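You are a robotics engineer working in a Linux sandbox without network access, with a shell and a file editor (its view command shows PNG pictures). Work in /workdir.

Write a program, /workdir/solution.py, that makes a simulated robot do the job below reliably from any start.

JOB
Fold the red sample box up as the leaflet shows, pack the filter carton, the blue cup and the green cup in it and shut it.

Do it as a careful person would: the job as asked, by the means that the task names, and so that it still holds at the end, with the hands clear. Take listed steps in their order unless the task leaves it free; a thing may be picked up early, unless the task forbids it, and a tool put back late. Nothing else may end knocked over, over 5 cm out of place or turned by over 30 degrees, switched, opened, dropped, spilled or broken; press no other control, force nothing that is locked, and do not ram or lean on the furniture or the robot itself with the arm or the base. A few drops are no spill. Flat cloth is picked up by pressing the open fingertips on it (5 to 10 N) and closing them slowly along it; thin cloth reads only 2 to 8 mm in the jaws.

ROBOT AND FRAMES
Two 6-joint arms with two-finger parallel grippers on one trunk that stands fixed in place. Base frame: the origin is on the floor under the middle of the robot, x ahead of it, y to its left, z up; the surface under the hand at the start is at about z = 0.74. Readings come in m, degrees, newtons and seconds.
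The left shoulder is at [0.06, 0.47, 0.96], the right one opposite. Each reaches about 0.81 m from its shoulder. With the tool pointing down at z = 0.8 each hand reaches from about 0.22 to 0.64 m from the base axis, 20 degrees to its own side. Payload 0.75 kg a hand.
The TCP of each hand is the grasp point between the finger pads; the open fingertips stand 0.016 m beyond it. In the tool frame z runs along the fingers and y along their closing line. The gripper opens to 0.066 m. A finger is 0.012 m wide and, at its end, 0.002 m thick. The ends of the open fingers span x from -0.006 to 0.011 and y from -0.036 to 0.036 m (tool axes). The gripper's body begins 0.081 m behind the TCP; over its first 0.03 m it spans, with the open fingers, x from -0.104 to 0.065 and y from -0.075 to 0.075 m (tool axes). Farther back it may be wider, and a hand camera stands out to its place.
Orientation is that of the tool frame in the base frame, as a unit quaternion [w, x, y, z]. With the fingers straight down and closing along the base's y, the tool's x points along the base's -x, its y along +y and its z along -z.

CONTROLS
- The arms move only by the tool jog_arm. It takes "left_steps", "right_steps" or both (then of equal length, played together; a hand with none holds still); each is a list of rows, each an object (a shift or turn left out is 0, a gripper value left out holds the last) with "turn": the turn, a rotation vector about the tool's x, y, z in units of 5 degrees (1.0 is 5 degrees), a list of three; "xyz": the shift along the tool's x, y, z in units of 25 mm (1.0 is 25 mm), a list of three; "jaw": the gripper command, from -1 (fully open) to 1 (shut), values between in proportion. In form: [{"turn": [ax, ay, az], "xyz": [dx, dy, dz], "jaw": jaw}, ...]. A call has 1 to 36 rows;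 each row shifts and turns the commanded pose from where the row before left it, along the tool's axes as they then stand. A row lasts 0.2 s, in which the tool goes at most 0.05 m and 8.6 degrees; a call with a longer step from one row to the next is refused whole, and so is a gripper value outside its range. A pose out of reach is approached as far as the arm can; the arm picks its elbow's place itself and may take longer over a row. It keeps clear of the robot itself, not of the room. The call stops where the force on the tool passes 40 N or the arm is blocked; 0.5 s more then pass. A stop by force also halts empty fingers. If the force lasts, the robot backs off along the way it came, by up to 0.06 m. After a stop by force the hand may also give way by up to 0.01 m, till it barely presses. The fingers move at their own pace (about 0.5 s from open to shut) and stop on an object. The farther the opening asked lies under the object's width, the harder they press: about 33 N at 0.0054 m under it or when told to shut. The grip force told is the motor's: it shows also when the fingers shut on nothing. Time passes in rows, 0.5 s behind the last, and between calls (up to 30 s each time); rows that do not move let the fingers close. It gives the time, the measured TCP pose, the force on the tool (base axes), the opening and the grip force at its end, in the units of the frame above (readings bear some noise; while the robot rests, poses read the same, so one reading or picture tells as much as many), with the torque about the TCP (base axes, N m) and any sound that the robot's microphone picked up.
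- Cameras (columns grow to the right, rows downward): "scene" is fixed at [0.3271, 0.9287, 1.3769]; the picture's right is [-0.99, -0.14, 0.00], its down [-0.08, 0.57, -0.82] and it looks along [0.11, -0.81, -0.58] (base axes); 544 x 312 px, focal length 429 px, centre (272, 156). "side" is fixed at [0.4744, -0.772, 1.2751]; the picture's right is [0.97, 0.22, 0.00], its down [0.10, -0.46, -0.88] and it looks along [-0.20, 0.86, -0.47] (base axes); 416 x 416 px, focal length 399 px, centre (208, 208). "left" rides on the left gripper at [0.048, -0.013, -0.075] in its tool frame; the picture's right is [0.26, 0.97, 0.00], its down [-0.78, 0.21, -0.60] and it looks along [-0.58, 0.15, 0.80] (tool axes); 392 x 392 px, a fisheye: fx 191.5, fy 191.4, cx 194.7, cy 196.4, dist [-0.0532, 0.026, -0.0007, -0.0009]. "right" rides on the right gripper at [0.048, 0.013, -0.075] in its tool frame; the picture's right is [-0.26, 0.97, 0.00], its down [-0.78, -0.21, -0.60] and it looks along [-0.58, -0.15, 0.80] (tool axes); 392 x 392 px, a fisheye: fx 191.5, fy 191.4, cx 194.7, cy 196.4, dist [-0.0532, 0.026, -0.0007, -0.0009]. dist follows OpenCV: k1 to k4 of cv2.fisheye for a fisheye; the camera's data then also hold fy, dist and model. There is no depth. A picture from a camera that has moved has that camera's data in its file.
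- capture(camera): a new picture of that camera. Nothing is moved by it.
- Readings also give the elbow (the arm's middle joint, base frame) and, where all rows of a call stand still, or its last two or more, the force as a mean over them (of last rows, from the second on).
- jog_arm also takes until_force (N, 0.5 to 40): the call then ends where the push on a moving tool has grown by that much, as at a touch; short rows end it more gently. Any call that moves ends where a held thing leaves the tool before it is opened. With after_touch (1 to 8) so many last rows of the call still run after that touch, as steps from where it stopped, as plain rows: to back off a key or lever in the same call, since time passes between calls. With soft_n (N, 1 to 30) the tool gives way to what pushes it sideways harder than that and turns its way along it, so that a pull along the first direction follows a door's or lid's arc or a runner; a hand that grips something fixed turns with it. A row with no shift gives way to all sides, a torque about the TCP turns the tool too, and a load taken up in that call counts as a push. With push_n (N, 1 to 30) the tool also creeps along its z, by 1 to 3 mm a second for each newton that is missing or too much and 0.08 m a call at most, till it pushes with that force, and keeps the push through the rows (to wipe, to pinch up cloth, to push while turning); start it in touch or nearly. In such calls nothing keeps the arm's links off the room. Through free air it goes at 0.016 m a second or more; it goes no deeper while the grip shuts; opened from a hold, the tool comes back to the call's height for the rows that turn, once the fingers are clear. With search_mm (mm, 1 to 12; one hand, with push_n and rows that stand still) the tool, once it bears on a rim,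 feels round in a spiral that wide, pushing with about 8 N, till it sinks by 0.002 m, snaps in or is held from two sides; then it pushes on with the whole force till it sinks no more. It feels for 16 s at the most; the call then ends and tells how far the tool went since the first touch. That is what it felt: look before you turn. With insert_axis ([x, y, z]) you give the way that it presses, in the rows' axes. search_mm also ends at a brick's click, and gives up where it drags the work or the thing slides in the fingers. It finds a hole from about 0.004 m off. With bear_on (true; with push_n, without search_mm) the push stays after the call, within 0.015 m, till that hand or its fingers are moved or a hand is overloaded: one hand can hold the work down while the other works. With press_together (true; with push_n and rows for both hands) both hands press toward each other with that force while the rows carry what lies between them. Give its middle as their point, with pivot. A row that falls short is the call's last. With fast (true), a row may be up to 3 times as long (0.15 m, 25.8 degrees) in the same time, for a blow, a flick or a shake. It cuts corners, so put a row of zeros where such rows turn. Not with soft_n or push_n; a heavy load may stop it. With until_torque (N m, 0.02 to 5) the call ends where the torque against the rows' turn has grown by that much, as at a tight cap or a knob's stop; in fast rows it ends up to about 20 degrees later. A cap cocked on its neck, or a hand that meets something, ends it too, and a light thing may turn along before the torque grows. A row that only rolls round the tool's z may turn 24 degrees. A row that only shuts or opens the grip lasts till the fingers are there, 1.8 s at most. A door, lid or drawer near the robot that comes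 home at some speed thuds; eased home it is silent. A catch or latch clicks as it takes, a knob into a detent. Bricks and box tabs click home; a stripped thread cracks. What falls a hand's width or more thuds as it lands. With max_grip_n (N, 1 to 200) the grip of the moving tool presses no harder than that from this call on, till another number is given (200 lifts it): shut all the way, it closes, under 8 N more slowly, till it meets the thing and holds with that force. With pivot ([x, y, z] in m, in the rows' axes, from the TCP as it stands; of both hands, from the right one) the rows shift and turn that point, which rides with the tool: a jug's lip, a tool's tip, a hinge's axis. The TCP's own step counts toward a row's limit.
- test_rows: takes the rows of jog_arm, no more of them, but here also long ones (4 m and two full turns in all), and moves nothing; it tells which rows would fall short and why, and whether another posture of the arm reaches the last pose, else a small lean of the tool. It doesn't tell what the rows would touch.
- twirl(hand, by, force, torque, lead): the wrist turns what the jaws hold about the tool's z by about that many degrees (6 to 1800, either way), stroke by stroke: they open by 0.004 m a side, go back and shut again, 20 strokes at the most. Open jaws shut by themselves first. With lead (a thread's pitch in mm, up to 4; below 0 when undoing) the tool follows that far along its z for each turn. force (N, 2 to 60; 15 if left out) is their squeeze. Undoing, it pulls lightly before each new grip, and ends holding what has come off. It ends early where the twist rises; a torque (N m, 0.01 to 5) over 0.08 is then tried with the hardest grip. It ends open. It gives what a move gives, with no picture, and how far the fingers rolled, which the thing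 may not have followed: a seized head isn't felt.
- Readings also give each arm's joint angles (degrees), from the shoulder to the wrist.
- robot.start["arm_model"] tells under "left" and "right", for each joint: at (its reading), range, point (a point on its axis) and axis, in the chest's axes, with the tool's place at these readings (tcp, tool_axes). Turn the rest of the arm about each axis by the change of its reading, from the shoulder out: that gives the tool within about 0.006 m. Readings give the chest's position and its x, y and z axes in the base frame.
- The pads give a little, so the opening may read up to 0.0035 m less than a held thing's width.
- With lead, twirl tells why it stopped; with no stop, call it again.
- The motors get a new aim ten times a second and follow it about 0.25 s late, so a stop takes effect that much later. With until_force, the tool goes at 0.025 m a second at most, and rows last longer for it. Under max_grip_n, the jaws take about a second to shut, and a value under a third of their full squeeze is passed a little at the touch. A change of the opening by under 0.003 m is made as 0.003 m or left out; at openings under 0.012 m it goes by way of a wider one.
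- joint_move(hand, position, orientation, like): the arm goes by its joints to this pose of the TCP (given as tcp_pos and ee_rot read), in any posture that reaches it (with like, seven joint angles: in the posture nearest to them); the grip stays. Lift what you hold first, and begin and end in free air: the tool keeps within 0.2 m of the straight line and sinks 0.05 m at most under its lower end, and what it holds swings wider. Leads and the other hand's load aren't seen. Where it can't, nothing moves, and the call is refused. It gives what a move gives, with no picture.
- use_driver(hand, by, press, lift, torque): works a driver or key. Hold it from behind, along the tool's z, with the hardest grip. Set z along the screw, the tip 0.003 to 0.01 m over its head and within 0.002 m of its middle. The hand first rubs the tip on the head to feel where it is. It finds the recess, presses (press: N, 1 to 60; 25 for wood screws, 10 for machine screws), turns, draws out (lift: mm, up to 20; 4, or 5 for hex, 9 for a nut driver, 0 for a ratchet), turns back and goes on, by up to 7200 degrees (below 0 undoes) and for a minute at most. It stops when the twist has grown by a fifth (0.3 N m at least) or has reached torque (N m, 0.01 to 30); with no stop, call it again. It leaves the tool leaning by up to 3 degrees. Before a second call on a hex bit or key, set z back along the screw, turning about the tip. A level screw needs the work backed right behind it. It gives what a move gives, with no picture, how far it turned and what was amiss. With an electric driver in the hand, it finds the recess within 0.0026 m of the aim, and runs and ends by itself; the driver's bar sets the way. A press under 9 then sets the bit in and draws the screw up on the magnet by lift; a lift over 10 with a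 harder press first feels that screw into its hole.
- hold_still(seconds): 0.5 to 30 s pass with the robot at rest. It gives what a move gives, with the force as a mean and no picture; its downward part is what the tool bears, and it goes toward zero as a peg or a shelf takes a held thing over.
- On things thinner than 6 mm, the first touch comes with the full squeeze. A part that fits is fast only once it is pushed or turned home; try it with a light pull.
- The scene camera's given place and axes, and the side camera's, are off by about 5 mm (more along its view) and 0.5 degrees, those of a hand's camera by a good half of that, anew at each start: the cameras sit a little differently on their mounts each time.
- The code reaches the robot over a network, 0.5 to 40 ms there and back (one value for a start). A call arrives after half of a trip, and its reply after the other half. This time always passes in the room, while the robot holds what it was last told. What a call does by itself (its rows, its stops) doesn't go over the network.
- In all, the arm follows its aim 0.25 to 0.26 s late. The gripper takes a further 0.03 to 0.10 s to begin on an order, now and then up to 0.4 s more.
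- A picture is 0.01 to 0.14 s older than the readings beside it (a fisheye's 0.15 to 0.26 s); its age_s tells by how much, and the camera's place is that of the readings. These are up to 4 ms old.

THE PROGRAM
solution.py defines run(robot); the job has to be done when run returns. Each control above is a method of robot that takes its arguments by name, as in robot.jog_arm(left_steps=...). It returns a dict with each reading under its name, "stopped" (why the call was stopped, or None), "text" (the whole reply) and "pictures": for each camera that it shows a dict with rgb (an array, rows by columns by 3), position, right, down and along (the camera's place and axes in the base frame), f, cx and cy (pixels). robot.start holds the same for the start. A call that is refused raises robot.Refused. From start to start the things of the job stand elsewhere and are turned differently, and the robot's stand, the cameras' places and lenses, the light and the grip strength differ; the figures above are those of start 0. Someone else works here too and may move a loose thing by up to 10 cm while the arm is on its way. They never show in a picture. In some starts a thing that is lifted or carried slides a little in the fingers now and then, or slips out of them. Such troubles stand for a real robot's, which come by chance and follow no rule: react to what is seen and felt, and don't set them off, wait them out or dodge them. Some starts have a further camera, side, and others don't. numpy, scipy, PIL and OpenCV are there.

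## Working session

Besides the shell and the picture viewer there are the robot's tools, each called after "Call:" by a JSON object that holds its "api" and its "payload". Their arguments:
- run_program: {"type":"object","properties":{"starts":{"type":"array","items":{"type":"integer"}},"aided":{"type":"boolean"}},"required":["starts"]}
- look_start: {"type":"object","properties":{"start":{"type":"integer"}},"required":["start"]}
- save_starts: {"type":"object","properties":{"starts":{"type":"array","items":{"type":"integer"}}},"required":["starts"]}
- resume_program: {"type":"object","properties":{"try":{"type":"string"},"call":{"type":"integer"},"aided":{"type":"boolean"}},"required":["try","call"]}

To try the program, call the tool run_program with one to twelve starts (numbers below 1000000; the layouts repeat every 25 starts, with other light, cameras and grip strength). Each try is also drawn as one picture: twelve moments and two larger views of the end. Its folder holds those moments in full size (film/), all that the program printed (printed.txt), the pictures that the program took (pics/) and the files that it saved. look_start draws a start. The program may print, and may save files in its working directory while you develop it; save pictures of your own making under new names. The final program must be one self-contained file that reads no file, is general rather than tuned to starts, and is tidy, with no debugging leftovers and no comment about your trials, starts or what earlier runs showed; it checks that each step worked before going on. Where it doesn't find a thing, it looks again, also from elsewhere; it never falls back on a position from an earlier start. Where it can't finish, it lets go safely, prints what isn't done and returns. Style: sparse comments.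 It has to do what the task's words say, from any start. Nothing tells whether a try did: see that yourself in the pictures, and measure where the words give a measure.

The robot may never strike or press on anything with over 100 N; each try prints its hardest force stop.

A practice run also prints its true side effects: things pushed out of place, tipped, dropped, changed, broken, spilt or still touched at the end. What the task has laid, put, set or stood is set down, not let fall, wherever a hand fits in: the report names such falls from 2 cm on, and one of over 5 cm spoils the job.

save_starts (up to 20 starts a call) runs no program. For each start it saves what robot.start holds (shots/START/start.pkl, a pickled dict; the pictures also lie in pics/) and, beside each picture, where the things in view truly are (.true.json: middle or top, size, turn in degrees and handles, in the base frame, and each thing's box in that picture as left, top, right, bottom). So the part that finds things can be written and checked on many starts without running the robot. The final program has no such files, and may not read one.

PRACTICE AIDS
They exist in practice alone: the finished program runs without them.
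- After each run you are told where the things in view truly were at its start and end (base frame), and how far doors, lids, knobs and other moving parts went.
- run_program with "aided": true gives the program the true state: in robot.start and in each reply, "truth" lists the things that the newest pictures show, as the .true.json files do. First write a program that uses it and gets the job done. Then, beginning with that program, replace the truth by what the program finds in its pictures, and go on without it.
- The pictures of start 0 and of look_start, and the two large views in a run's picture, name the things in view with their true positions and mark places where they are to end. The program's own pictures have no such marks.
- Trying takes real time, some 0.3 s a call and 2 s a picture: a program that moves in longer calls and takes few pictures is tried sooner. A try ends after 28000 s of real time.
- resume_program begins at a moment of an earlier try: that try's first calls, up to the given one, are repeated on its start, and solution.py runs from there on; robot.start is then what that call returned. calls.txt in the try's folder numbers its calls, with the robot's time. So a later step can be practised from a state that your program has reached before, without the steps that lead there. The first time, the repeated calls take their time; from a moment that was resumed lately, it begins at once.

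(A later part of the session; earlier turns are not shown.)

Call:
{"api": "run_program", "payload": {"starts": [25,28,39,40,41,42,6,12], "aided": true}}

```text
start 25: the program ran to its end; ended at 1376 s after 911 calls; force stops 0; side effects: none; picture: runs/091_start25/film.png
truly, at the start (base frame, m): red sample box middle [0.307, 0.032, 0.741], turned -91.0 degrees; filter carton middle [0.534, 0.264, 0.755], turned 71.0 degrees; red sample box inside top [0.309, 0.032, 0.743], turned -91.0 degrees; blue cup middle [0.424, -0.156, 0.756], turned 70.0 degrees; green cup middle [0.298, -0.23, 0.754], turned -120.0 degrees; red sample box right back ear middle [0.393, -0.086, 0.741], turned to 0.0 degrees (shut 90.0, open 0.0); red sample box right side middle [0.305, -0.084, 0.741], turned to 0.0 degrees (shut 90.0, open 0.0); red sample box right lid wing middle [0.48, -0.077, 0.741], turned to 0.0 degrees (shut 90.0, open 0.0); red sample box left side middle [0.31, 0.148, 0.741], turned to 0.0 degrees (shut 90.0, open 0.0); red sample box left back ear middle [0.398, 0.146, 0.741], turned to 0.0 degrees (shut 90.0, open 0.0); red sample box back wall middle [0.396, 0.03, 0.741], turned to -0.0 degrees (shut 90.0, open 0.0); red sample box right front ear middle [0.215, -0.082, 0.741], turned to -0.0 degrees (shut 90.0, open 0.0); red sample box left front ear middle [0.22, 0.15, 0.741], turned to -0.0 degrees (shut 90.0, open 0.0); red sample box front wall middle [0.219, 0.034, 0.741], turned to -0.0 degrees (shut 90.0, open 0.0); red sample box left lid wing middle [0.485, 0.133, 0.741], turned to 0.0 degrees (shut 90.0, open 0.0); red sample box wall top middle [0.191, 0.035, 0.741], turned to -0.0 degrees (shut 90.0, open 0.0)
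truly, at the end (base frame, m): red sample box right lid wing middle [0.359, -0.13, 0.774], turned to 87.7 degrees (shut 90.0, open 0.0); red sample box right side middle [0.353, -0.131, 0.766], turned to 89.3 degrees (shut 90.0, open 0.0); red sample box lid middle [0.408, -0.057, 0.792], turned to 91.2 degrees (shut 90.0, open 0.0); red sample box back wall middle [0.457, -0.087, 0.766], turned to 87.3 degrees (shut 90.0, open 0.0); red sample box wall top middle [0.35, -0.021, 0.791], turned to 87.2 degrees (shut 90.0, open 0.0); red sample box lid flap middle [0.357, -0.025, 0.773], turned to 88.2 degrees (shut 90.0, open 0.0); red sample box inner wall middle [0.353, -0.023, 0.767], turned to 92.0 degrees (shut 90.0, open 0.0); red sample box front wall middle [0.347, -0.019, 0.766], turned to 89.4 degrees (shut 90.0, open 0.0); red sample box left side middle [0.45, 0.025, 0.766], turned to 89.4 degrees (shut 90.0, open 0.0); red sample box left lid wing middle [0.451, 0.019, 0.774], turned to 87.7 degrees (shut 90.0, open 0.0)
truly, parts that move: red sample box right back ear turns from 90 (shut) to 0 (open) degrees: 0 at the start, -10.6 to 145.8 on the way, 89.4 at the end; red sample box right side turns from 90 (shut) to 0 (open) degrees: 0 at the start, 0 to 139.7 on the way, 89.3 at the end; red sample box right lid wing turns from 90 (shut) to 0 (open) degrees: 0 at the start, 0 to 142.5 on the way, 87.7 at the end; red sample box left side turns from 90 (shut) to 0 (open) degrees: 0 at the start, 0 to 142.2 on the way, 89.4 at the end; red sample box left back ear turns from 90 (shut) to 0 (open) degrees: 0 at the start, -16.8 to 144.8 on the way, 89.5 at the end; red sample box back wall turns from 90 (shut) to 0 (open) degrees: -0 at the start, -1.7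 to 90.5 on the way, 87.3 at the end; red sample box right front ear turns from 90 (shut) to 0 (open) degrees: -0 at the start, -10.6 to 145.1 on the way, 89.6 at the end; red sample box left front ear turns from 90 (shut) to 0 (open) degrees: -0 at the start, -16.8 to 146.2 on the way, 89.6 at the end

start 28: the program ran to its end; ended at 1400 s after 878 calls; force stops 1, the hardest at 40 N; side effects: none; picture: runs/091_start28/film.png
truly, at the start (base frame, m): red sample box middle [0.283, -0.197, 0.741], turned -82.0 degrees; filter carton middle [0.348, 0.09, 0.755], turned 166.0 degrees; red sample box inside top [0.285, -0.197, 0.743], turned -82.0 degrees; blue cup middle [0.477, -0.387, 0.756], turned -154.0 degrees; green cup middle [0.372, -0.392, 0.754], turned -140.0 degrees; red sample box left side middle [0.266, -0.082, 0.741], turned to 0.0 degrees (shut 90.0, open 0.0); red sample box left back ear middle [0.354, -0.069, 0.741], turned to 0.0 degrees (shut 90.0, open 0.0); red sample box left front ear middle [0.177, -0.096, 0.741], turned to -0.0 degrees (shut 90.0, open 0.0); red sample box back wall middle [0.371, -0.184, 0.741], turned to -0.0 degrees (shut 90.0, open 0.0); red sample box left lid wing middle [0.441, -0.067, 0.741], turned to 0.0 degrees (shut 90.0, open 0.0); red sample box front wall middle [0.196, -0.21, 0.741], turned to -0.0 degrees (shut 90.0, open 0.0); red sample box wall top middle [0.168, -0.214, 0.741], turned to -0.0 degrees (shut 90.0, open 0.0); red sample box lid middle [0.454, -0.172, 0.741], turned to -0.0 degrees (shut 90.0, open 0.0); red sample box right back ear middle [0.388, -0.299, 0.741], turned to 0.0 degrees (shut 90.0, open 0.0); red sample box right side middle [0.301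, -0.312, 0.741], turned to 0.0 degrees (shut 90.0, open 0.0); red sample box inner wall middle [0.141, -0.218, 0.741], turned to -0.0 degrees (shut 90.0, open 0.0)
truly, at the end (base frame, m): red sample box right lid wing middle [0.348, -0.131, 0.774], turned to 87.7 degrees (shut 90.0, open 0.0); red sample box right side middle [0.343, -0.133, 0.766], turned to 89.3 degrees (shut 90.0, open 0.0); red sample box lid middle [0.401, -0.061, 0.792], turned to 91.0 degrees (shut 90.0, open 0.0); red sample box back wall middle [0.449, -0.094, 0.766], turned to 87.3 degrees (shut 90.0, open 0.0); red sample box wall top middle [0.345, -0.022, 0.791], turned to 87.5 degrees (shut 90.0, open 0.0); red sample box lid flap middle [0.352, -0.027, 0.774], turned to 88.4 degrees (shut 90.0, open 0.0); red sample box inner wall middle [0.348, -0.025, 0.767], turned to 91.6 degrees (shut 90.0, open 0.0); red sample box front wall middle [0.342, -0.02, 0.766], turned to 89.4 degrees (shut 90.0, open 0.0); red sample box left side middle [0.448, 0.018, 0.766], turned to 89.3 degrees (shut 90.0, open 0.0); box leaflet middle [0.709, 0.175, 0.873], turned -74.0 degrees
truly, parts that move: red sample box left side turns from 90 (shut) to 0 (open) degrees: 0 at the start, 0 to 140.6 on the way, 89.3 at the end; red sample box left back ear turns from 90 (shut) to 0 (open) degrees: 0 at the start, -12.5 to 144.7 on the way, 89.7 at the end; red sample box left front ear turns from 90 (shut) to 0 (open) degrees: -0 at the start, -12.5 to 146 on the way, 89.6 at the end; red sample box back wall turns from 90 (shut) to 0 (open) degrees: -0 at the start, -2.8 to 90.5 on the way, 87.3 at the end; red sample box left lid wing turns from 90 (shut) to 0 (open) degrees: 0 at the start,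 0 to 143.3 on the way, 87.7 at the end; red sample box front wall turns from 90 (shut) to 0 (open) degrees: -0 at the start, -0 to 91.7 on the way, 89.4 at the end; red sample box wall top turns from 90 (shut) to 0 (open) degrees: -0 at the start, -0.1 to 97.6 on the way, 87.5 at the end; red sample box lid turns from 90 (shut) to 0 (open) degrees: -0 at the start, -0.1 to 91.4 on the way, 91 at the end

start 39: the program ran to its end; ended at 1269 s after 772 calls; force stops 0; side effects: none; picture: runs/091_start39/film.png
truly, at the start (base frame, m): red sample box middle [0.312, 0.016, 0.741], turned -60.0 degrees; filter carton middle [0.391, 0.333, 0.755], turned -8.0 degrees; red sample box inside top [0.314, 0.017, 0.743], turned -60.0 degrees; blue cup middle [0.534, -0.143, 0.756], turned 27.0 degrees; green cup middle [0.4, -0.311, 0.754], turned 168.0 degrees; red sample box right front ear middle [0.292, -0.13, 0.741], turned to -0.0 degrees (shut 90.0, open 0.0); red sample box right side middle [0.37, -0.085, 0.741], turned to 0.0 degrees (shut 90.0, open 0.0); red sample box front wall middle [0.235, -0.028, 0.741], turned to -0.0 degrees (shut 90.0, open 0.0); red sample box wall top middle [0.211, -0.042, 0.741], turned to -0.0 degrees (shut 90.0, open 0.0); red sample box right back ear middle [0.446, -0.041, 0.741], turned to 0.0 degrees (shut 90.0, open 0.0); red sample box inner wall middle [0.187, -0.056, 0.741], turned to -0.0 degrees (shut 90.0, open 0.0); red sample box left side middle [0.254, 0.116, 0.741], turned to 0.0 degrees (shut 90.0, open 0.0); red sample box left back ear middle [0.331, 0.16, 0.741], turned to 0.0 degrees (shut 90.0, open 0.0); red sample box left front ear middle [0.176, 0.072, 0.741], turned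 to -0.0 degrees (shut 90.0, open 0.0); red sample box back wall middle [0.389, 0.06, 0.741], turned to -0.0 degrees (shut 90.0, open 0.0); red sample box left lid wing middle [0.412, 0.194, 0.741], turned to 0.0 degrees (shut 90.0, open 0.0)
truly, at the end (base frame, m): red sample box middle [0.398, -0.057, 0.741], turned -127.0 degrees; filter carton middle [0.435, -0.029, 0.758], turned -37.0 degrees; red sample box inside top [0.4, -0.058, 0.743], turned -127.0 degrees; blue cup middle [0.387, -0.052, 0.759], turned 87.0 degrees; green cup middle [0.375, -0.106, 0.757], turned -161.0 degrees; red sample box right lid wing middle [0.349, -0.129, 0.771], turned to 87.8 degrees (shut 90.0, open 0.0); red sample box right side middle [0.343, -0.13, 0.766], turned to 89.4 degrees (shut 90.0, open 0.0); red sample box right back ear middle [0.408, -0.145, 0.766], turned to 89.4 degrees (shut 90.0, open 0.0); red sample box right front ear middle [0.312, -0.07, 0.766], turned to 89.6 degrees (shut 90.0, open 0.0); red sample box lid middle [0.404, -0.061, 0.789], turned to 93.3 degrees (shut 90.0, open 0.0); red sample box back wall middle [0.45, -0.096, 0.766], turned to 87.8 degrees (shut 90.0, open 0.0); red sample box wall top middle [0.35, -0.02, 0.791], turned to 88.0 degrees (shut 90.0, open 0.0); red sample box lid flap middle [0.356, -0.025, 0.768], turned to 86.5 degrees (shut 90.0, open 0.0); red sample box inner wall middle [0.353, -0.022, 0.767], turned to 91.1 degrees (shut 90.0, open 0.0); red sample box left front ear middle [0.388, 0.03, 0.766], turned to 89.6 degrees (shut 90.0, open 0.0); box leaflet middle [0.618, 0.385, 0.873], turned -76.0 degrees
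truly, parts that move: red sample box right front ear turns from 90 (shut) to 0 (open) degrees: -0 at the start, -13.6 to 145.6 on the way, 89.6 at the end; red sample box right side turns from 90 (shut) to 0 (open) degrees: 0 at the start, 0 to 141.1 on the way, 89.4 at the end; red sample box front wall turns from 90 (shut) to 0 (open) degrees: -0 at the start, -0 to 90.7 on the way, 89.4 at the end; red sample box wall top turns from 90 (shut) to 0 (open) degrees: -0 at the start, -0.1 to 97.5 on the way, 88 at the end; red sample box right back ear turns from 90 (shut) to 0 (open) degrees: 0 at the start, -13.6 to 145.6 on the way, 89.4 at the end; red sample box inner wall turns from 90 (shut) to 0 (open) degrees: -0 at the start, -0 to 110.6 on the way, 91.1 at the end; red sample box left side turns from 90 (shut) to 0 (open) degrees: 0 at the start, 0 to 144.6 on the way, 89.4 at the end; red sample box left back ear turns from 90 (shut) to 0 (open) degrees: 0 at the start, -23.5 to 143.6 on the way, 89.4 at the end

start 40: the program ran to its end; ended at 1720 s after 940 calls; force stops 3, the hardest at 40 N; side effects: none; picture: runs/091_start40/film.png
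truly, at the start (base frame, m): red sample box middle [0.324, -0.195, 0.741], turned -88.0 degrees; filter carton middle [0.332, 0.134, 0.755], turned 5.0 degrees; red sample box inside top [0.325, -0.195, 0.743], turned -88.0 degrees; blue cup middle [0.357, -0.458, 0.756], turned 68.0 degrees; green cup middle [0.274, -0.422, 0.754], turned -115.0 degrees; red sample box left side middle [0.321, -0.079, 0.741], turned to 0.0 degrees (shut 90.0, open 0.0); red sample box left front ear middle [0.231, -0.081, 0.741], turned to -0.0 degrees (shut 90.0, open 0.0); red sample box left back ear middle [0.409, -0.077, 0.741], turned to 0.0 degrees (shut 90.0, open 0.0); red sample box right side middle [0.327, -0.311, 0.741], turned to 0.0 degrees (shut 90.0, open 0.0); red sample box front wall middle [0.235, -0.197, 0.741], turned to -0.0 degrees (shut 90.0, open 0.0); red sample box right front ear middle [0.237, -0.313, 0.741], turned to -0.0 degrees (shut 90.0, open 0.0); red sample box right back ear middle [0.415, -0.308, 0.741], turned to 0.0 degrees (shut 90.0, open 0.0); red sample box wall top middle [0.207, -0.198, 0.741], turned to -0.0 degrees (shut 90.0, open 0.0); red sample box inner wall middle [0.18, -0.199, 0.741], turned to -0.0 degrees (shut 90.0, open 0.0); red sample box back wall middle [0.413, -0.193, 0.741], turned to -0.0 degrees (shut 90.0, open 0.0); red sample box left lid wing middle [0.496, -0.085, 0.741], turned to 0.0 degrees (shut 90.0, open 0.0)
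truly, at the end (base frame, m): red sample box middle [0.34, -0.039, 0.741], turned -141.0 degrees; filter carton middle [0.347, 0.298, 0.755], turned 0.0 degrees; red sample box inside top [0.341, -0.041, 0.743], turned -141.0 degrees; blue cup middle [0.357, -0.458, 0.756], turned 68.0 degrees; green cup middle [0.409, -0.512, 0.754], turned -128.0 degrees; red sample box right lid wing middle [0.36, -0.215, 0.794], turned to 60.8 degrees (shut 90.0, open 0.0); red sample box lid flap middle [0.477, -0.207, 0.833], turned to -0.1 degrees (shut 90.0, open 0.0); red sample box right back ear middle [0.33, -0.128, 0.766], turned to 86.0 degrees (shut 90.0, open 0.0); red sample box lid middle [0.44, -0.161, 0.781], turned to 40.9 degrees (shut 90.0, open 0.0); red sample box right side middle [0.269, -0.097, 0.766], turned to 89.0 degrees (shut 90.0, open 0.0); red sample box back wall middle [0.396, -0.108, 0.742], turned to 0.3 degrees (shut 90.0, open 0.0); red sample box left front ear middle [0.35, 0.048, 0.767], turned to 89.6 degrees (shut 90.0, open 0.0); red sample box right front ear middle [0.253, -0.032, 0.767], turned to 89.6 degrees (shut 90.0, open 0.0); red sample box wall top middle [0.301, 0.008, 0.791], turned to 84.3 degrees (shut 90.0, open 0.0); red sample box left back ear middle [0.435, -0.051, 0.766], turned to 72.0 degrees (shut 90.0, open 0.0); red sample box front wall middle [0.299, 0.011, 0.766], turned to 89.4 degrees (shut 90.0, open 0.0)
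truly, parts that move: red sample box left side turns from 90 (shut) to 0 (open) degrees: 0 at the start, 0 to 141.2 on the way, 89 at the end; red sample box left front ear turns from 90 (shut) to 0 (open) degrees: -0 at the start, -13.7 to 145.4 on the way, 89.6 at the end; red sample box left back ear turns from 90 (shut) to 0 (open) degrees: 0 at the start, -13.7 to 137.6 on the way, 72 at the end; red sample box right side turns from 90 (shut) to 0 (open) degrees: 0 at the start, 0 to 142.2 on the way, 89 at the end; red sample box front wall turns from 90 (shut) to 0 (open) degrees: -0 at the start, -0 to 91.1 on the way, 89.4 at the end; red sample box right front ear turns from 90 (shut) to 0 (open) degrees: -0 at the start, -16.9 to 146.5 on the way, 89.6 at the end; red sample box right back ear turns from 90 (shut) to 0 (open) degrees: 0 at the start, -16.8 to 145.9 on the way, 86 at the end; red sample box wall top turns from 90 (shut) to 0 (open) degrees: -0 at the start, -0 to 97.5 on the way, 84.3 at the end

start 41: the program ran to its end; ended at 1373 s after 901 calls; force stops 0; side effects: none; picture: runs/091_start41/film.png
truly, at the start (base frame, m): red sample box middle [0.33, -0.122, 0.741], turned -81.0 degrees; filter carton middle [0.444, 0.082, 0.755], turned -11.0 degrees; red sample box inside top [0.332, -0.122, 0.743], turned -81.0 degrees; blue cup middle [0.31, -0.314, 0.756], turned 90.0 degrees; green cup middle [0.435, -0.364, 0.754], turned 155.0 degrees; red sample box left back ear middle [0.398, 0.007, 0.741], turned to 0.0 degrees (shut 90.0, open 0.0); red sample box left side middle [0.311, -0.007, 0.741], turned to 0.0 degrees (shut 90.0, open 0.0); red sample box left lid wing middle [0.486, 0.01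, 0.741], turned to 0.0 degrees (shut 90.0, open 0.0); red sample box left front ear middle [0.223, -0.022, 0.741], turned to -0.0 degrees (shut 90.0, open 0.0); red sample box back wall middle [0.418, -0.107, 0.741], turned to -0.0 degrees (shut 90.0, open 0.0); red sample box right back ear middle [0.436, -0.222, 0.741], turned to 0.0 degrees (shut 90.0, open 0.0); red sample box lid middle [0.5, -0.094, 0.741], turned to -0.0 degrees (shut 90.0, open 0.0); red sample box right side middle [0.349, -0.236, 0.741], turned to 0.0 degrees (shut 90.0, open 0.0); red sample box front wall middle [0.243, -0.136, 0.741], turned to -0.0 degrees (shut 90.0, open 0.0); red sample box wall top middle [0.215, -0.141, 0.741], turned to -0.0 degrees (shut 90.0, open 0.0); red sample box right lid wing middle [0.52, -0.197, 0.741], turned to 0.0 degrees (shut 90.0, open 0.0)
truly, at the end (base frame, m): red sample box right side middle [0.351, -0.136, 0.766], turned to 89.5 degrees (shut 90.0, open 0.0); red sample box lid middle [0.402, -0.06, 0.788], turned to 92.4 degrees (shut 90.0, open 0.0); red sample box wall top middle [0.345, -0.026, 0.791], turned to 88.5 degrees (shut 90.0, open 0.0); red sample box back wall middle [0.453, -0.09, 0.766], turned to 89.8 degrees (shut 90.0, open 0.0); red sample box inner wall middle [0.349, -0.028, 0.767], turned to 90.6 degrees (shut 90.0, open 0.0); red sample box front wall middle [0.342, -0.024, 0.766], turned to 89.4 degrees (shut 90.0, open 0.0); red sample box left side middle [0.445, 0.022, 0.766], turned to 89.5 degrees (shut 90.0, open 0.0)
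truly, parts that move: red sample box left back ear turns from 90 (shut) to 0 (open) degrees: 0 at the start, -13.7 to 146.4 on the way, 89.5 at the end; red sample box left side turns from 90 (shut) to 0 (open) degrees: 0 at the start, -0.1 to 141.2 on the way, 89.5 at the end; red sample box left lid wing turns from 90 (shut) to 0 (open) degrees: 0 at the start, 0 to 143 on the way, 87.8 at the end; red sample box left front ear turns from 90 (shut) to 0 (open) degrees: -0 at the start, -13.8 to 146.8 on the way, 89.6 at the end; red sample box back wall turns from 90 (shut) to 0 (open) degrees: -0 at the start, -1.2 to 90.5 on the way, 89.8 at the end; red sample box right back ear turns from 90 (shut) to 0 (open) degrees: 0 at the start, -8.8 to 144.9 on the way, 89.6 at the end; red sample box lid turns from 90 (shut) to 0 (open) degrees: -0 at the start, -0.1 to 92.4 on the way, 92.4 at the end; red sample box right side turns from 90 (shut) to 0 (open) degrees: 0 at the start, 0 to 138.8 on the way, 89.5 at the end

start 42: the program ran to its end; ended at 1349 s after 874 calls; force stops 0; side effects: none; picture: runs/091_start42/film.png
truly, at the start (base frame, m): red sample box middle [0.287, -0.014, 0.741], turned -127.0 degrees; filter carton middle [0.304, 0.258, 0.755], turned 11.0 degrees; red sample box inside top [0.288, -0.015, 0.743], turned -127.0 degrees; blue cup middle [0.313, -0.257, 0.756], turned 82.0 degrees; green cup middle [0.386, -0.293, 0.754], turned -172.0 degrees; red sample box right lid wing middle [0.363, -0.204, 0.741], turned to 0.0 degrees (shut 90.0, open 0.0); red sample box right back ear middle [0.287, -0.16, 0.741], turned to 0.0 degrees (shut 90.0, open 0.0); red sample box lid middle [0.424, -0.118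, 0.741], turned to -0.0 degrees (shut 90.0, open 0.0); red sample box lid flap middle [0.487, -0.166, 0.741], turned to 0.0 degrees (shut 90.0, open 0.0); red sample box back wall middle [0.358, -0.068, 0.741], turned to -0.0 degrees (shut 90.0, open 0.0); red sample box right side middle [0.217, -0.107, 0.741], turned to 0.0 degrees (shut 90.0, open 0.0); red sample box front wall middle [0.216, 0.04, 0.741], turned to -0.0 degrees (shut 90.0, open 0.0); red sample box left front ear middle [0.286, 0.133, 0.741], turned to -0.0 degrees (shut 90.0, open 0.0); red sample box wall top middle [0.194, 0.056, 0.741], turned to -0.0 degrees (shut 90.0, open 0.0); red sample box left side middle [0.357, 0.078, 0.741], turned to 0.0 degrees (shut 90.0, open 0.0); red sample box left lid wing middle [0.49, -0.036, 0.741], turned to 0.0 degrees (shut 90.0, open 0.0)
truly, at the end (base frame, m): red sample box right side middle [0.336, -0.125, 0.766], turned to 89.4 degrees (shut 90.0, open 0.0); red sample box lid middle [0.396, -0.056, 0.789], turned to 93.0 degrees (shut 90.0, open 0.0); red sample box back wall middle [0.443, -0.091, 0.766], turned to 88.4 degrees (shut 90.0, open 0.0); red sample box wall top middle [0.343, -0.015, 0.791], turned to 88.7 degrees (shut 90.0, open 0.0); red sample box inner wall middle [0.346, -0.018, 0.767], turned to 90.5 degrees (shut 90.0, open 0.0); red sample box front wall middle [0.34, -0.013, 0.766], turned to 89.4 degrees (shut 90.0, open 0.0); red sample box left side middle [0.447, 0.021, 0.766], turned to 89.4 degrees (shut 90.0, open 0.0); box leaflet middle [0.671, 0.343, 0.873], turned -96.0 degrees
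truly, parts that move: red sample box right lid wing turns from 90 (shut) to 0 (open) degrees: 0 at the start, 0 to 144.6 on the way, 87.8 at the end; red sample box right back ear turns from 90 (shut) to 0 (open) degrees: 0 at the start, -14.3 to 145.7 on the way, 89.5 at the end; red sample box lid turns from 90 (shut) to 0 (open) degrees: -0 at the start, -0.2 to 93.1 on the way, 93 at the end; red sample box lid flap turns from 90 (shut) to 0 (open) degrees: 0 at the start, -6.5 to 128.5 on the way, 86.8 at the end; red sample box back wall turns from 90 (shut) to 0 (open) degrees: -0 at the start, -1.4 to 90.5 on the way, 88.4 at the end; red sample box right side turns from 90 (shut) to 0 (open) degrees: 0 at the start, 0 to 141.4 on the way, 89.4 at the end; red sample box front wall turns from 90 (shut) to 0 (open) degrees: -0 at the start, -0 to 91.1 on the way, 89.4 at the end; red sample box left front ear turns from 90 (shut) to 0 (open) degrees: -0 at the start, -15.2 to 146.9 on the way, 89.6 at the end

start 6: the program ran to its end; ended at 1288 s after 764 calls; force stops 0; side effects: none; picture: runs/091_start6/film.png
truly, at the start (base frame, m): red sample box middle [0.328, -0.009, 0.741], turned -84.0 degrees; filter carton middle [0.422, 0.2, 0.755], turned 144.0 degrees; red sample box inside top [0.329, -0.009, 0.743], turned -84.0 degrees; blue cup middle [0.359, -0.197, 0.756], turned 110.0 degrees; green cup middle [0.5, -0.237, 0.754], turned 164.0 degrees; red sample box left back ear middle [0.403, 0.116, 0.741], turned to 0.0 degrees (shut 90.0, open 0.0); red sample box left side middle [0.315, 0.107, 0.741], turned to 0.0 degrees (shut 90.0, open 0.0); red sample box left lid wing middle [0.49, 0.115, 0.741], turned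 to 0.0 degrees (shut 90.0, open 0.0); red sample box back wall middle [0.416, 0.001, 0.741], turned to -0.0 degrees (shut 90.0, open 0.0); red sample box lid middle [0.499, 0.01, 0.741], turned to -0.0 degrees (shut 90.0, open 0.0); red sample box left front ear middle [0.226, 0.097, 0.741], turned to -0.0 degrees (shut 90.0, open 0.0); red sample box lid flap middle [0.577, 0.018, 0.741], turned to 0.0 degrees (shut 90.0, open 0.0); red sample box front wall middle [0.239, -0.018, 0.741], turned to -0.0 degrees (shut 90.0, open 0.0); red sample box right back ear middle [0.428, -0.115, 0.741], turned to 0.0 degrees (shut 90.0, open 0.0); red sample box wall top middle [0.212, -0.021, 0.741], turned to -0.0 degrees (shut 90.0, open 0.0); red sample box right side middle [0.34, -0.124, 0.741], turned to 0.0 degrees (shut 90.0, open 0.0)
truly, at the end (base frame, m): red sample box middle [0.391, -0.054, 0.741], turned -127.0 degrees; filter carton middle [0.428, -0.025, 0.758], turned 143.0 degrees; red sample box inside top [0.392, -0.055, 0.743], turned -127.0 degrees; blue cup middle [0.378, -0.05, 0.759], turned 127.0 degrees; green cup middle [0.366, -0.103, 0.757], turned -167.0 degrees; red sample box right lid wing middle [0.341, -0.127, 0.772], turned to 87.8 degrees (shut 90.0, open 0.0); red sample box right side middle [0.335, -0.127, 0.766], turned to 89.5 degrees (shut 90.0, open 0.0); red sample box right back ear middle [0.4, -0.142, 0.766], turned to 89.4 degrees (shut 90.0, open 0.0); red sample box right front ear middle [0.304, -0.067, 0.766], turned to 89.6 degrees (shut 90.0, open 0.0); red sample box lid middle [0.396, -0.059, 0.79], turned to 93.3 degrees (shut 90.0, open 0.0); red sample box back wall middle [0.442, -0.094, 0.766], turned to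 87.5 degrees (shut 90.0, open 0.0); red sample box wall top middle [0.342, -0.017, 0.791], turned to 88.7 degrees (shut 90.0, open 0.0); red sample box lid flap middle [0.349, -0.022, 0.769], turned to 86.4 degrees (shut 90.0, open 0.0); red sample box inner wall middle [0.345, -0.02, 0.767], turned to 90.4 degrees (shut 90.0, open 0.0); red sample box left front ear middle [0.38, 0.032, 0.766], turned to 89.6 degrees (shut 90.0, open 0.0); red sample box front wall middle [0.34, -0.015, 0.766], turned to 89.4 degrees (shut 90.0, open 0.0)
truly, parts that move: red sample box left back ear turns from 90 (shut) to 0 (open) degrees: 0 at the start, -13.4 to 144.7 on the way, 89.4 at the end; red sample box left side turns from 90 (shut) to 0 (open) degrees: 0 at the start, 0 to 141 on the way, 89.5 at the end; red sample box left lid wing turns from 90 (shut) to 0 (open) degrees: 0 at the start, 0 to 143.5 on the way, 87.8 at the end; red sample box back wall turns from 90 (shut) to 0 (open) degrees: -0 at the start, -1.7 to 90.5 on the way, 87.5 at the end; red sample box lid turns from 90 (shut) to 0 (open) degrees: -0 at the start, -0.1 to 93.3 on the way, 93.3 at the end; red sample box left front ear turns from 90 (shut) to 0 (open) degrees: -0 at the start, -13.4 to 146.3 on the way, 89.6 at the end; red sample box lid flap turns from 90 (shut) to 0 (open) degrees: 0 at the start, -8.5 to 130.8 on the way, 86.4 at the end; red sample box front wall turns from 90 (shut) to 0 (open) degrees: -0 at the start, -0 to 91.6 on the way, 89.4 at the end

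start 12: the program ran to its end; ended at 1292 s after 793 calls; force stops 0; side effects: none; picture: runs/091_start12/film.png
truly, at the start (base frame, m): red sample box middle [0.273, -0.142, 0.741], turned -73.0 degrees; filter carton middle [0.328, 0.147, 0.755], turned -89.0 degrees; red sample box inside top [0.274, -0.141, 0.743], turned -73.0 degrees; blue cup middle [0.498, -0.306, 0.756], turned -31.0 degrees; green cup middle [0.382, -0.339, 0.754], turned 172.0 degrees; red sample box left back ear middle [0.324, -0.005, 0.741], turned to 0.0 degrees (shut 90.0, open 0.0); red sample box left side middle [0.239, -0.03, 0.741], turned to 0.0 degrees (shut 90.0, open 0.0); red sample box back wall middle [0.358, -0.116, 0.741], turned to -0.0 degrees (shut 90.0, open 0.0); red sample box left lid wing middle [0.41, 0.009, 0.741], turned to 0.0 degrees (shut 90.0, open 0.0); red sample box left front ear middle [0.153, -0.056, 0.741], turned to -0.0 degrees (shut 90.0, open 0.0); red sample box lid middle [0.438, -0.092, 0.741], turned to -0.0 degrees (shut 90.0, open 0.0); red sample box front wall middle [0.188, -0.167, 0.741], turned to -0.0 degrees (shut 90.0, open 0.0); red sample box wall top middle [0.161, -0.175, 0.741], turned to -0.0 degrees (shut 90.0, open 0.0); red sample box inner wall middle [0.135, -0.183, 0.741], turned to -0.0 degrees (shut 90.0, open 0.0); red sample box right back ear middle [0.39, -0.227, 0.741], turned to 0.0 degrees (shut 90.0, open 0.0); red sample box right side middle [0.306, -0.253, 0.741], turned to 0.0 degrees (shut 90.0, open 0.0)
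truly, at the end (base frame, m): red sample box middle [0.388, -0.056, 0.741], turned -128.0 degrees; filter carton middle [0.424, -0.025, 0.758], turned -38.0 degrees; red sample box inside top [0.389, -0.057, 0.743], turned -128.0 degrees; blue cup middle [0.376, -0.05, 0.759], turned 4.0 degrees; green cup middle [0.359, -0.105, 0.757], turned -157.0 degrees; red sample box right lid wing middle [0.337, -0.128, 0.775], turned to 87.7 degrees (shut 90.0, open 0.0); red sample box right side middle [0.331, -0.128, 0.766], turned to 89.2 degrees (shut 90.0, open 0.0); red sample box right back ear middle [0.396, -0.144, 0.766], turned to 89.4 degrees (shut 90.0, open 0.0); red sample box right front ear middle [0.301, -0.068, 0.766], turned to 89.6 degrees (shut 90.0, open 0.0); red sample box lid middle [0.394, -0.061, 0.793], turned to 90.0 degrees (shut 90.0, open 0.0); red sample box back wall middle [0.439, -0.096, 0.766], turned to 87.2 degrees (shut 90.0, open 0.0); red sample box wall top middle [0.34, -0.019, 0.791], turned to 87.4 degrees (shut 90.0, open 0.0); red sample box lid flap middle [0.346, -0.024, 0.776], turned to 89.2 degrees (shut 90.0, open 0.0); red sample box front wall middle [0.337, -0.017, 0.766], turned to 89.4 degrees (shut 90.0, open 0.0); red sample box left back ear middle [0.476, -0.043, 0.766], turned to 89.4 degrees (shut 90.0, open 0.0); red sample box left side middle [0.444, 0.016, 0.766], turned to 89.2 degrees (shut 90.0, open 0.0)
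truly, parts that move: red sample box left back ear turns from 90 (shut) to 0 (open) degrees: 0 at the start, -9.6 to 144.7 on the way, 89.4 at the end; red sample box left side turns from 90 (shut) to 0 (open) degrees: 0 at the start, 0 to 139.2 on the way, 89.2 at the end; red sample box back wall turns from 90 (shut) to 0 (open) degrees: -0 at the start, -1 to 90.5 on the way, 87.2 at the end; red sample box left lid wing turns from 90 (shut) to 0 (open) degrees: 0 at the start, 0 to 143.8 on the way, 87.7 at the end; red sample box left front ear turns from 90 (shut) to 0 (open) degrees: -0 at the start, -9.6 to 145.8 on the way, 89.6 at the end; red sample box lid turns from 90 (shut) to 0 (open) degrees: -0 at the start, -0.2 to 90.7 on the way, 90 at the end; red sample box front wall turns from 90 (shut) to 0 (open) degrees: -0 at the start, -0 to 91.6 on the way, 89.4 at the end; red sample box wall top turns from 90 (shut) to 0 (open) degrees: -0 at the start, -0.1 to 97.6 on the way, 87.4 at the end
```

```bash
cd /workdir; ./Q 091
```

```text
== 091_start12 END 793 1292.0 real 871
 | 25 53 | 24 50  69/2/1 91/8/6 92/17/13 92/33/13 92/55/13 86/76/13 86/91/13 86/93/20 87/93/31 88/97/41 88/97/48 88/97/56 88/97/61 pinched:90/70/110 CLICK eased:90/86/93 done:89/89/90 
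== 091_start25 END 911 1375.9 real 989
  S21 TIGHT right -3.4
 | 16 27 55 | 25 50  71/2/2 92/20/13 92/34/13 92/54/13 85/78/13 84/93/13 84/90/24 86/89/36 88/97/39 88/97/46 88/97/51 88/97/57 pinched:88/94/66 CLICK eased:90/89/91 done:90/90/89 
== 091_start28 END 878 1400.1 real 1007
  S5 TROUBLE stopped in row 1 (right hand): the force on the tool passed its limit at 40 N (the readings are f
 | 25 51 | 24 0! 50  70/2/2 91/9/7 92/18/13 92/32/13 92/54/13 84/80/13 83/93/13 85/89/27 88/97/30 88/97/42 88/97/53 89/97/57 89/97/61 pinched:89/92/69 CLICK eased:90/87/92 done:89/89/90 
== 091_start39 END 772 1269.3 real 851
  S21 TIGHT right -2.8
 | 25 51 | 25 50  70/2/1 90/8/7 90/21/13 90/36/13 90/54/13 85/78/13 84/93/13 84/90/25 88/97/28 88/97/40 88/97/51 88/97/55 88/97/61 pinched:90/70/110 CLICK eased:90/87/92 done:89/89/90 
== 091_start40 END 940 1720.5 real 1248
  S5 TROUBLE stopped in row 1 (right hand): the force on the tool passed its limit at 40 N (the readings are f
  S6 TROUBLE stopped in row 32 (left hand): the force on the tool passed its limit at 40 N (the readings are f
  S6 TROUBLE stopped in row 18 (left hand): the force on the tool passed its limit at 40 N (the readings are f
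  S12 NOT DONE
  S12 TROUBLE the jaws missed the card
  S12 TROUBLE the jaws missed the card
  S12 TROUBLE the jaws missed the card
  S12 TROUBLE the jaws missed the card
 | 24 52 | 0! 24 50  68/2/1 91/8/7 91/18/13 91/35/13 91/54/13 84/82/13 84/94/13 85/91/24 88/97/28 88/97/40 88/97/52 89/97/58 89/97/62 pinched:89/90/72 CLICK eased:90/89/90 done:89/89/90 
== 091_start41 END 901 1372.6 real 963
 | 25 51 | 25 51  71/2/2 91/9/7 92/19/13 92/36/13 91/56/13 85/80/13 85/94/13 85/90/25 88/96/31 88/97/42 88/97/51 88/97/57 88/97/61 pinched:88/92/69 CLICK eased:90/89/90 done:89/89/90 
== 091_start42 END 874 1349.1 real 961
 | 25 51 | 25 50  68/2/1 90/7/6 90/17/13 90/33/13 90/53/13 88/76/13 86/94/12 88/98/16 88/98/26 88/98/43 88/98/49 88/98/56 88/98/60 pinched:90/70/110 CLICK eased:90/88/92 done:90/89/90 
== 091_start6 END 764 1287.8 real 866
  S21 TIGHT right -2.3
 | 25 53 | 26 51  68/2/1 91/9/7 92/19/13 92/35/13 92/56/13 86/80/13 85/94/13 85/90/27 88/97/31 88/97/42 88/97/50 89/98/56 89/98/61 pinched:90/71/100 CLICK eased:90/88/91 done:89/90/89 
```

```bash
cd /workdir; for s in 6 ; do W=200 ./S 091_start40 $s; done; for s in 7 8 9 10; do W=160 ./S 091_start40 $s 'STEP|look|done|choice'; done; for s in 11 12; do W=200 ./S 091_start40 $s | head -34; done; grep -m3 -E "cal|gauge|NO SIDE" runs/091_start40/log.txt | cut -c1-250
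```

```text
STEP 6 fold the back ears
[529] look clamp d=2 err [-2.6,0.1,0.4] sR=85(84)
[535] clamped r err [0.3,1.1,0] F [-5,-5,3] w 1.8  box [3,1,-0]
[539] look slide d=3 err [-1.4,-0.2,0.2]
choice left [105,-1] -21.0
choice right [(150,-75,3.0),-100,15,-90] 25
[552] look press d=3 err [-0.8,-2.7,0.8]
[565] look clamp d=2 err [-1.4,-0.5,0.7] sL=82(83) beL=0(-0)
[569] clamped l err [0.7,0,-1.1] F [-11,13,3] w 1.8 sL=82 beL=1
STOP stopped in row 32 (left hand): the force on the tool passed its limit at 40 N (the readings are from after the stop); the commanded pose is now the me
TROUBLE stopped in row 32 (left hand): the force on the tool passed its limit at 40 N (the readings are from after the stop); the commanded pose is now the measured one
[579] backed l err [3.3,-2.9,16.1] F [8,-9,-3] w 24.0 sL=76 beL=68 back=-1 wR=2 lid=1 box [-2,-2,0]
[586] parked l err [0.7,0.8,5.2] F [-1,2,2] w 66.0  box [-2,-2,0]
[589] backed r err [2.9,0.8,8.8] F [0,1,-8] w 24.0 back=-0 box [1,-7,0]
[594] parked r err [0,-0.5,5.1] F [-2,-2,-1] w 66.0  box [1,-7,0]
[594] look inspect d=6 err [-1.6,0.7,0] sL=75(76) beL=67(68)
[627] look inspect d=1 err [-1.2,0,0.1] sL=75(76) beL=69(68)
[654] look clamp d=4 err [-1.5,3.9,-0.1] sR=84(84)
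[658] clamped r err [-0.4,-0.3,-0.3] F [1,-0,5] w 1.8 lid=0
[662] look slide d=2 err [-1.5,-0.2,0.1]
choice left [105,-1] -18.7
choice right [(170,-60,3.0),-75,15,0] 27
[673] look press d=1 err [-1.1,-0.8,0.5]
[683] look clamp d=1 err [-0.6,-0.4,0.5] sL=75(76) beL=69(68)
[691] clamped l err [1.1,-1.6,3] F [-3,3,-1] w 1.8 
STOP stopped in row 18 (left hand): the force on the tool passed its limit at 40 N (the readings are from after the stop); the commanded pose is now the me
TROUBLE stopped in row 18 (left hand): the force on the tool passed its limit at 40 N (the readings are from after the stop); the commanded pose is now the measured one
[699] backed l err [1.3,-2.2,17.3] F [-9,12,0] w 24.0 sL=82 beL=73 box [-12,3,1]
[706] parked l err [-0.3,1,4.4] F [-5,3,-3] w 65.7  box [-12,3,1]
[709] backed r err [2.7,1,7.7] F [13,8,-6] w 24.0  box [-12,3,1]
[713] parked r err [-0.1,-0.6,4.4] F [-5,-3,-3] w 66.0  box [-12,3,1]
[714] look inspect d=14 err [-1,0.2,0.6] sL=81(82) beL=74(73)
[746] look inspect d=0 err [-0.7,-0.2,0.6] sL=82(82) beL=74(73)
[746] done 
MARK 7 448
STEP 7 fold the front ears
[774] look clamp d=3 err [-0.9,2.8,0.5] sR=84(84)
[783] look slide d=1 err [-0.3,0.2,-0.3]
choice left [105,1] 12.8
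choice right [(170,-60,3.0),-50,15,0] 28
[794] look press d=1 err [-0.7,0.1,0.1]
[804] look clamp d=0 err [-0.4,0.3,0.2] sL=79(82) feL=0(-0)
[839] look fold_ear d=1 err [-0.2,-0.2,-0.1] sL=84(84) feL=87(86)
[839] done sL=84 feL=86
STEP 8 fold the back ears
choice right [90,1] 29
choice left [(150,75,3.0),-75,45,90] 4.6
[850] look press d=0 err [-0.2,0.1,-0.3]
[860] look clamp d=2 err [-0.8,-0.5,-0.2] sR=85(84) beR=-4(-4)
[895] look fold_ear d=2 err [-0.7,1,-0.4] sR=87(85) beR=86(87)
[895] done sR=85 beR=87
STEP 9 fold the front ears
choice right [90,-1] 6.1
choice left [(130,75,3.0),-50,35,0] 11.4
[907] look press d=1 err [-1.1,1.3,-0.5]
[918] look clamp d=3 err [-1.2,-0.2,0.6] sR=83(85) feR=4(-4)
[949] look fold_ear d=1 err [-0.9,0.6,0.7] sR=86(85) feR=87(87)
[949] done sR=85 feR=87 back=-0 lid=0
STEP 10 lock the front wall
[963] look clamp d=0 err [-1.1,0.7,0.5] sR=86(85)
[977] look slide d=1 err [-2.2,0.2,0.7]
[983] look raise_front d=1 err [-1.8,0.3,0.4]
[996] look press d=5 err [-1.5,-2.2,0.8]
[1003] look raise_front d=6 err [-1,-0.7,0] front=0(8)
[1019] look raise_front d=1 err [-1.1,-0.7,0.4] front=49(48)
choice right [(-59.5,-70,54),(-61.60864334137801),14,90] 20.7
[1079] look fold_front d=4 err [-1.6,1.7,-0.1] front=89(89)
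[1079] done front=89 top=89 inner=90 box [1,-2,0]
STEP 11 raise the back wall
[1089] look clamp d=3 err [-0.5,-0.8,0.4]
[1097] clamped l err [-2.1,-0.3,-1.6] F [17,-10,1] w 8.4 inner=91
[1105] look slide d=2 err [-0,-2,0.4]
choice right [-30,1] 30
[1111] look raise_back d=1 err [-0.8,-1.8,0.4] back=2(-0)
[1118] clamped r err [-1.4,0.2,-2.7] F [1,0,3] w 1.8 flap=1 box [-2,4,-1] tilt 16 0.8
[1125] up r err [12.3,-1.5,-8] F [6,-11,-5] w 2.1 beL=74 front=90 lid=85 flap=-13 box [-1,-4,-2] tilt 9 0.8
[1139] look raise_back d=4 err [-0.3,-2.5,1.1] back=32(1) lid=0(59)
[1139] done beL=72 front=90 top=84 inner=96 lid=59 flap=1 box [2,1,-1] tilt 1 0.7
MARK 12 669
STEP 12 fold the wings
[1151] look slide d=1 err [0.1,-0.7,0.6] back=32(1) lid=0(59)
choice right [60,1,55] 30
[1156] look clamp d=1 err [0.3,0.1,1.1] back=32(1) lid=0(59) wR=-9(1)
[1163] clamped r err [0.3,0.5,1] F [2,-0,-3] w 2.1 wR=-4 lid=39 tilt 1 0.7
STOP stopped in row 36 (right hand): the held thing left the tool; the commanded pose is now the measured one
[1172] over r err [-3.2,2,2.3] F [-1,-10,-3] w 0.0 wR=61 lid=43 flap=-0 tilt 2 0.7
[1191] look fold_wing d=3 err [-0.2,-0.9,0.3] back=24(0) lid=0(43) wR=62(61)
NOT DONE
[1197] backed r err [-1.5,0.9,13.6] F [-0,2,-7] w 36.0  tilt 1 0.7
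[1204] parked r err [-0.9,-0.6,3.1] F [0,-5,-2] w 66.0  tilt 1 0.7
[1208] backed l err [4.6,-1.4,11.5] F [14,-2,-4] w 24.3 inner=95
[1212] parked l err [-2,-1.2,1.9] F [-6,-3,-4] w 66.0 
[1214] look inspect d=2 err [-1.6,-1.7,0.3] back=24(0) lid=0(42) wR=56(61)
[1250] look inspect d=3 err [0.2,0.5,0.8] back=26(0) lid=0(42) wR=22(61)
[1283] look clamp d=3 err [-1.5,-2.1,0.5] back=26(0) lid=0(42) wR=22(61)
[1290] clamped l err [-0.4,-0,-0.4] F [3,-1,-0] w 8.4 inner=96 box [2,2,-1]
[1297] look slide d=1 err [-0.4,-1.4,-0.4] back=26(0) lid=0(42) wR=22(61)
choice right [60,1,55] 30
[1303] look clamp d=1 err [0,-1.9,0.3] back=30(0) lid=0(42) wR=13(61)
[1309] clamped r err [-0.6,-0.2,-0.5] F [-2,-3,3] w 0.0 lid=42
TROUBLE the jaws missed the card
[1312] backed r err [1.4,3,4.9] F [-2,1,-9] w 24.0 
[1316] parked r err [0.1,-0.1,3.6] F [1,-3,2] w 66.0 
[1320] backed l err [4.1,1.1,8] F [1,-2,-7] w 24.3 inner=95 box [2,0,-1]
[1324] parked l err [-1,1.5,5.4] F [-4,-0,2] w 66.0  box [2,0,-1]
[1325] look inspect d=3 err [-3.3,-1.3,0.5] back=25(0) lid=0(41) wR=22(61)
[1361] look inspect d=3 err [-0.9,0.1,0.9] back=23(0) lid=0(41) wR=25(61)
[1394] look clamp d=3 err [-2.6,-2.6,0.7] back=23(0) lid=0(41) wR=25(61)
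[1401] clamped l err [0.5,0.6,0.4] F [-1,0,0] w 8.4 inner=96 box [3,2,0]
[1404] look slide d=2 err [-0.6,-3.4,0.2] back=23(0) lid=0(41) wR=25(61)
choice right [60,1,55] 30
[1410] look clamp d=1 err [-0.1,-2.3,0.5] back=29(0) lid=0(41) wR=16(61)
[1416] clamped r err [0.6,0.2,-0] F [2,1,-3] w 0.0 lid=41 box [2,1,-1]
NO SIDE
cal [319.9, -193.3, 2.2] [2.0, 1.3, 1.0, 1.3, 1.7, 1.3, 2.7, 1.1, 1.6, 1.8, 1.5, 1.3]
gauge [-4.1, 1.7, 0.2] err [0.0, 0.0, 0.0]
```

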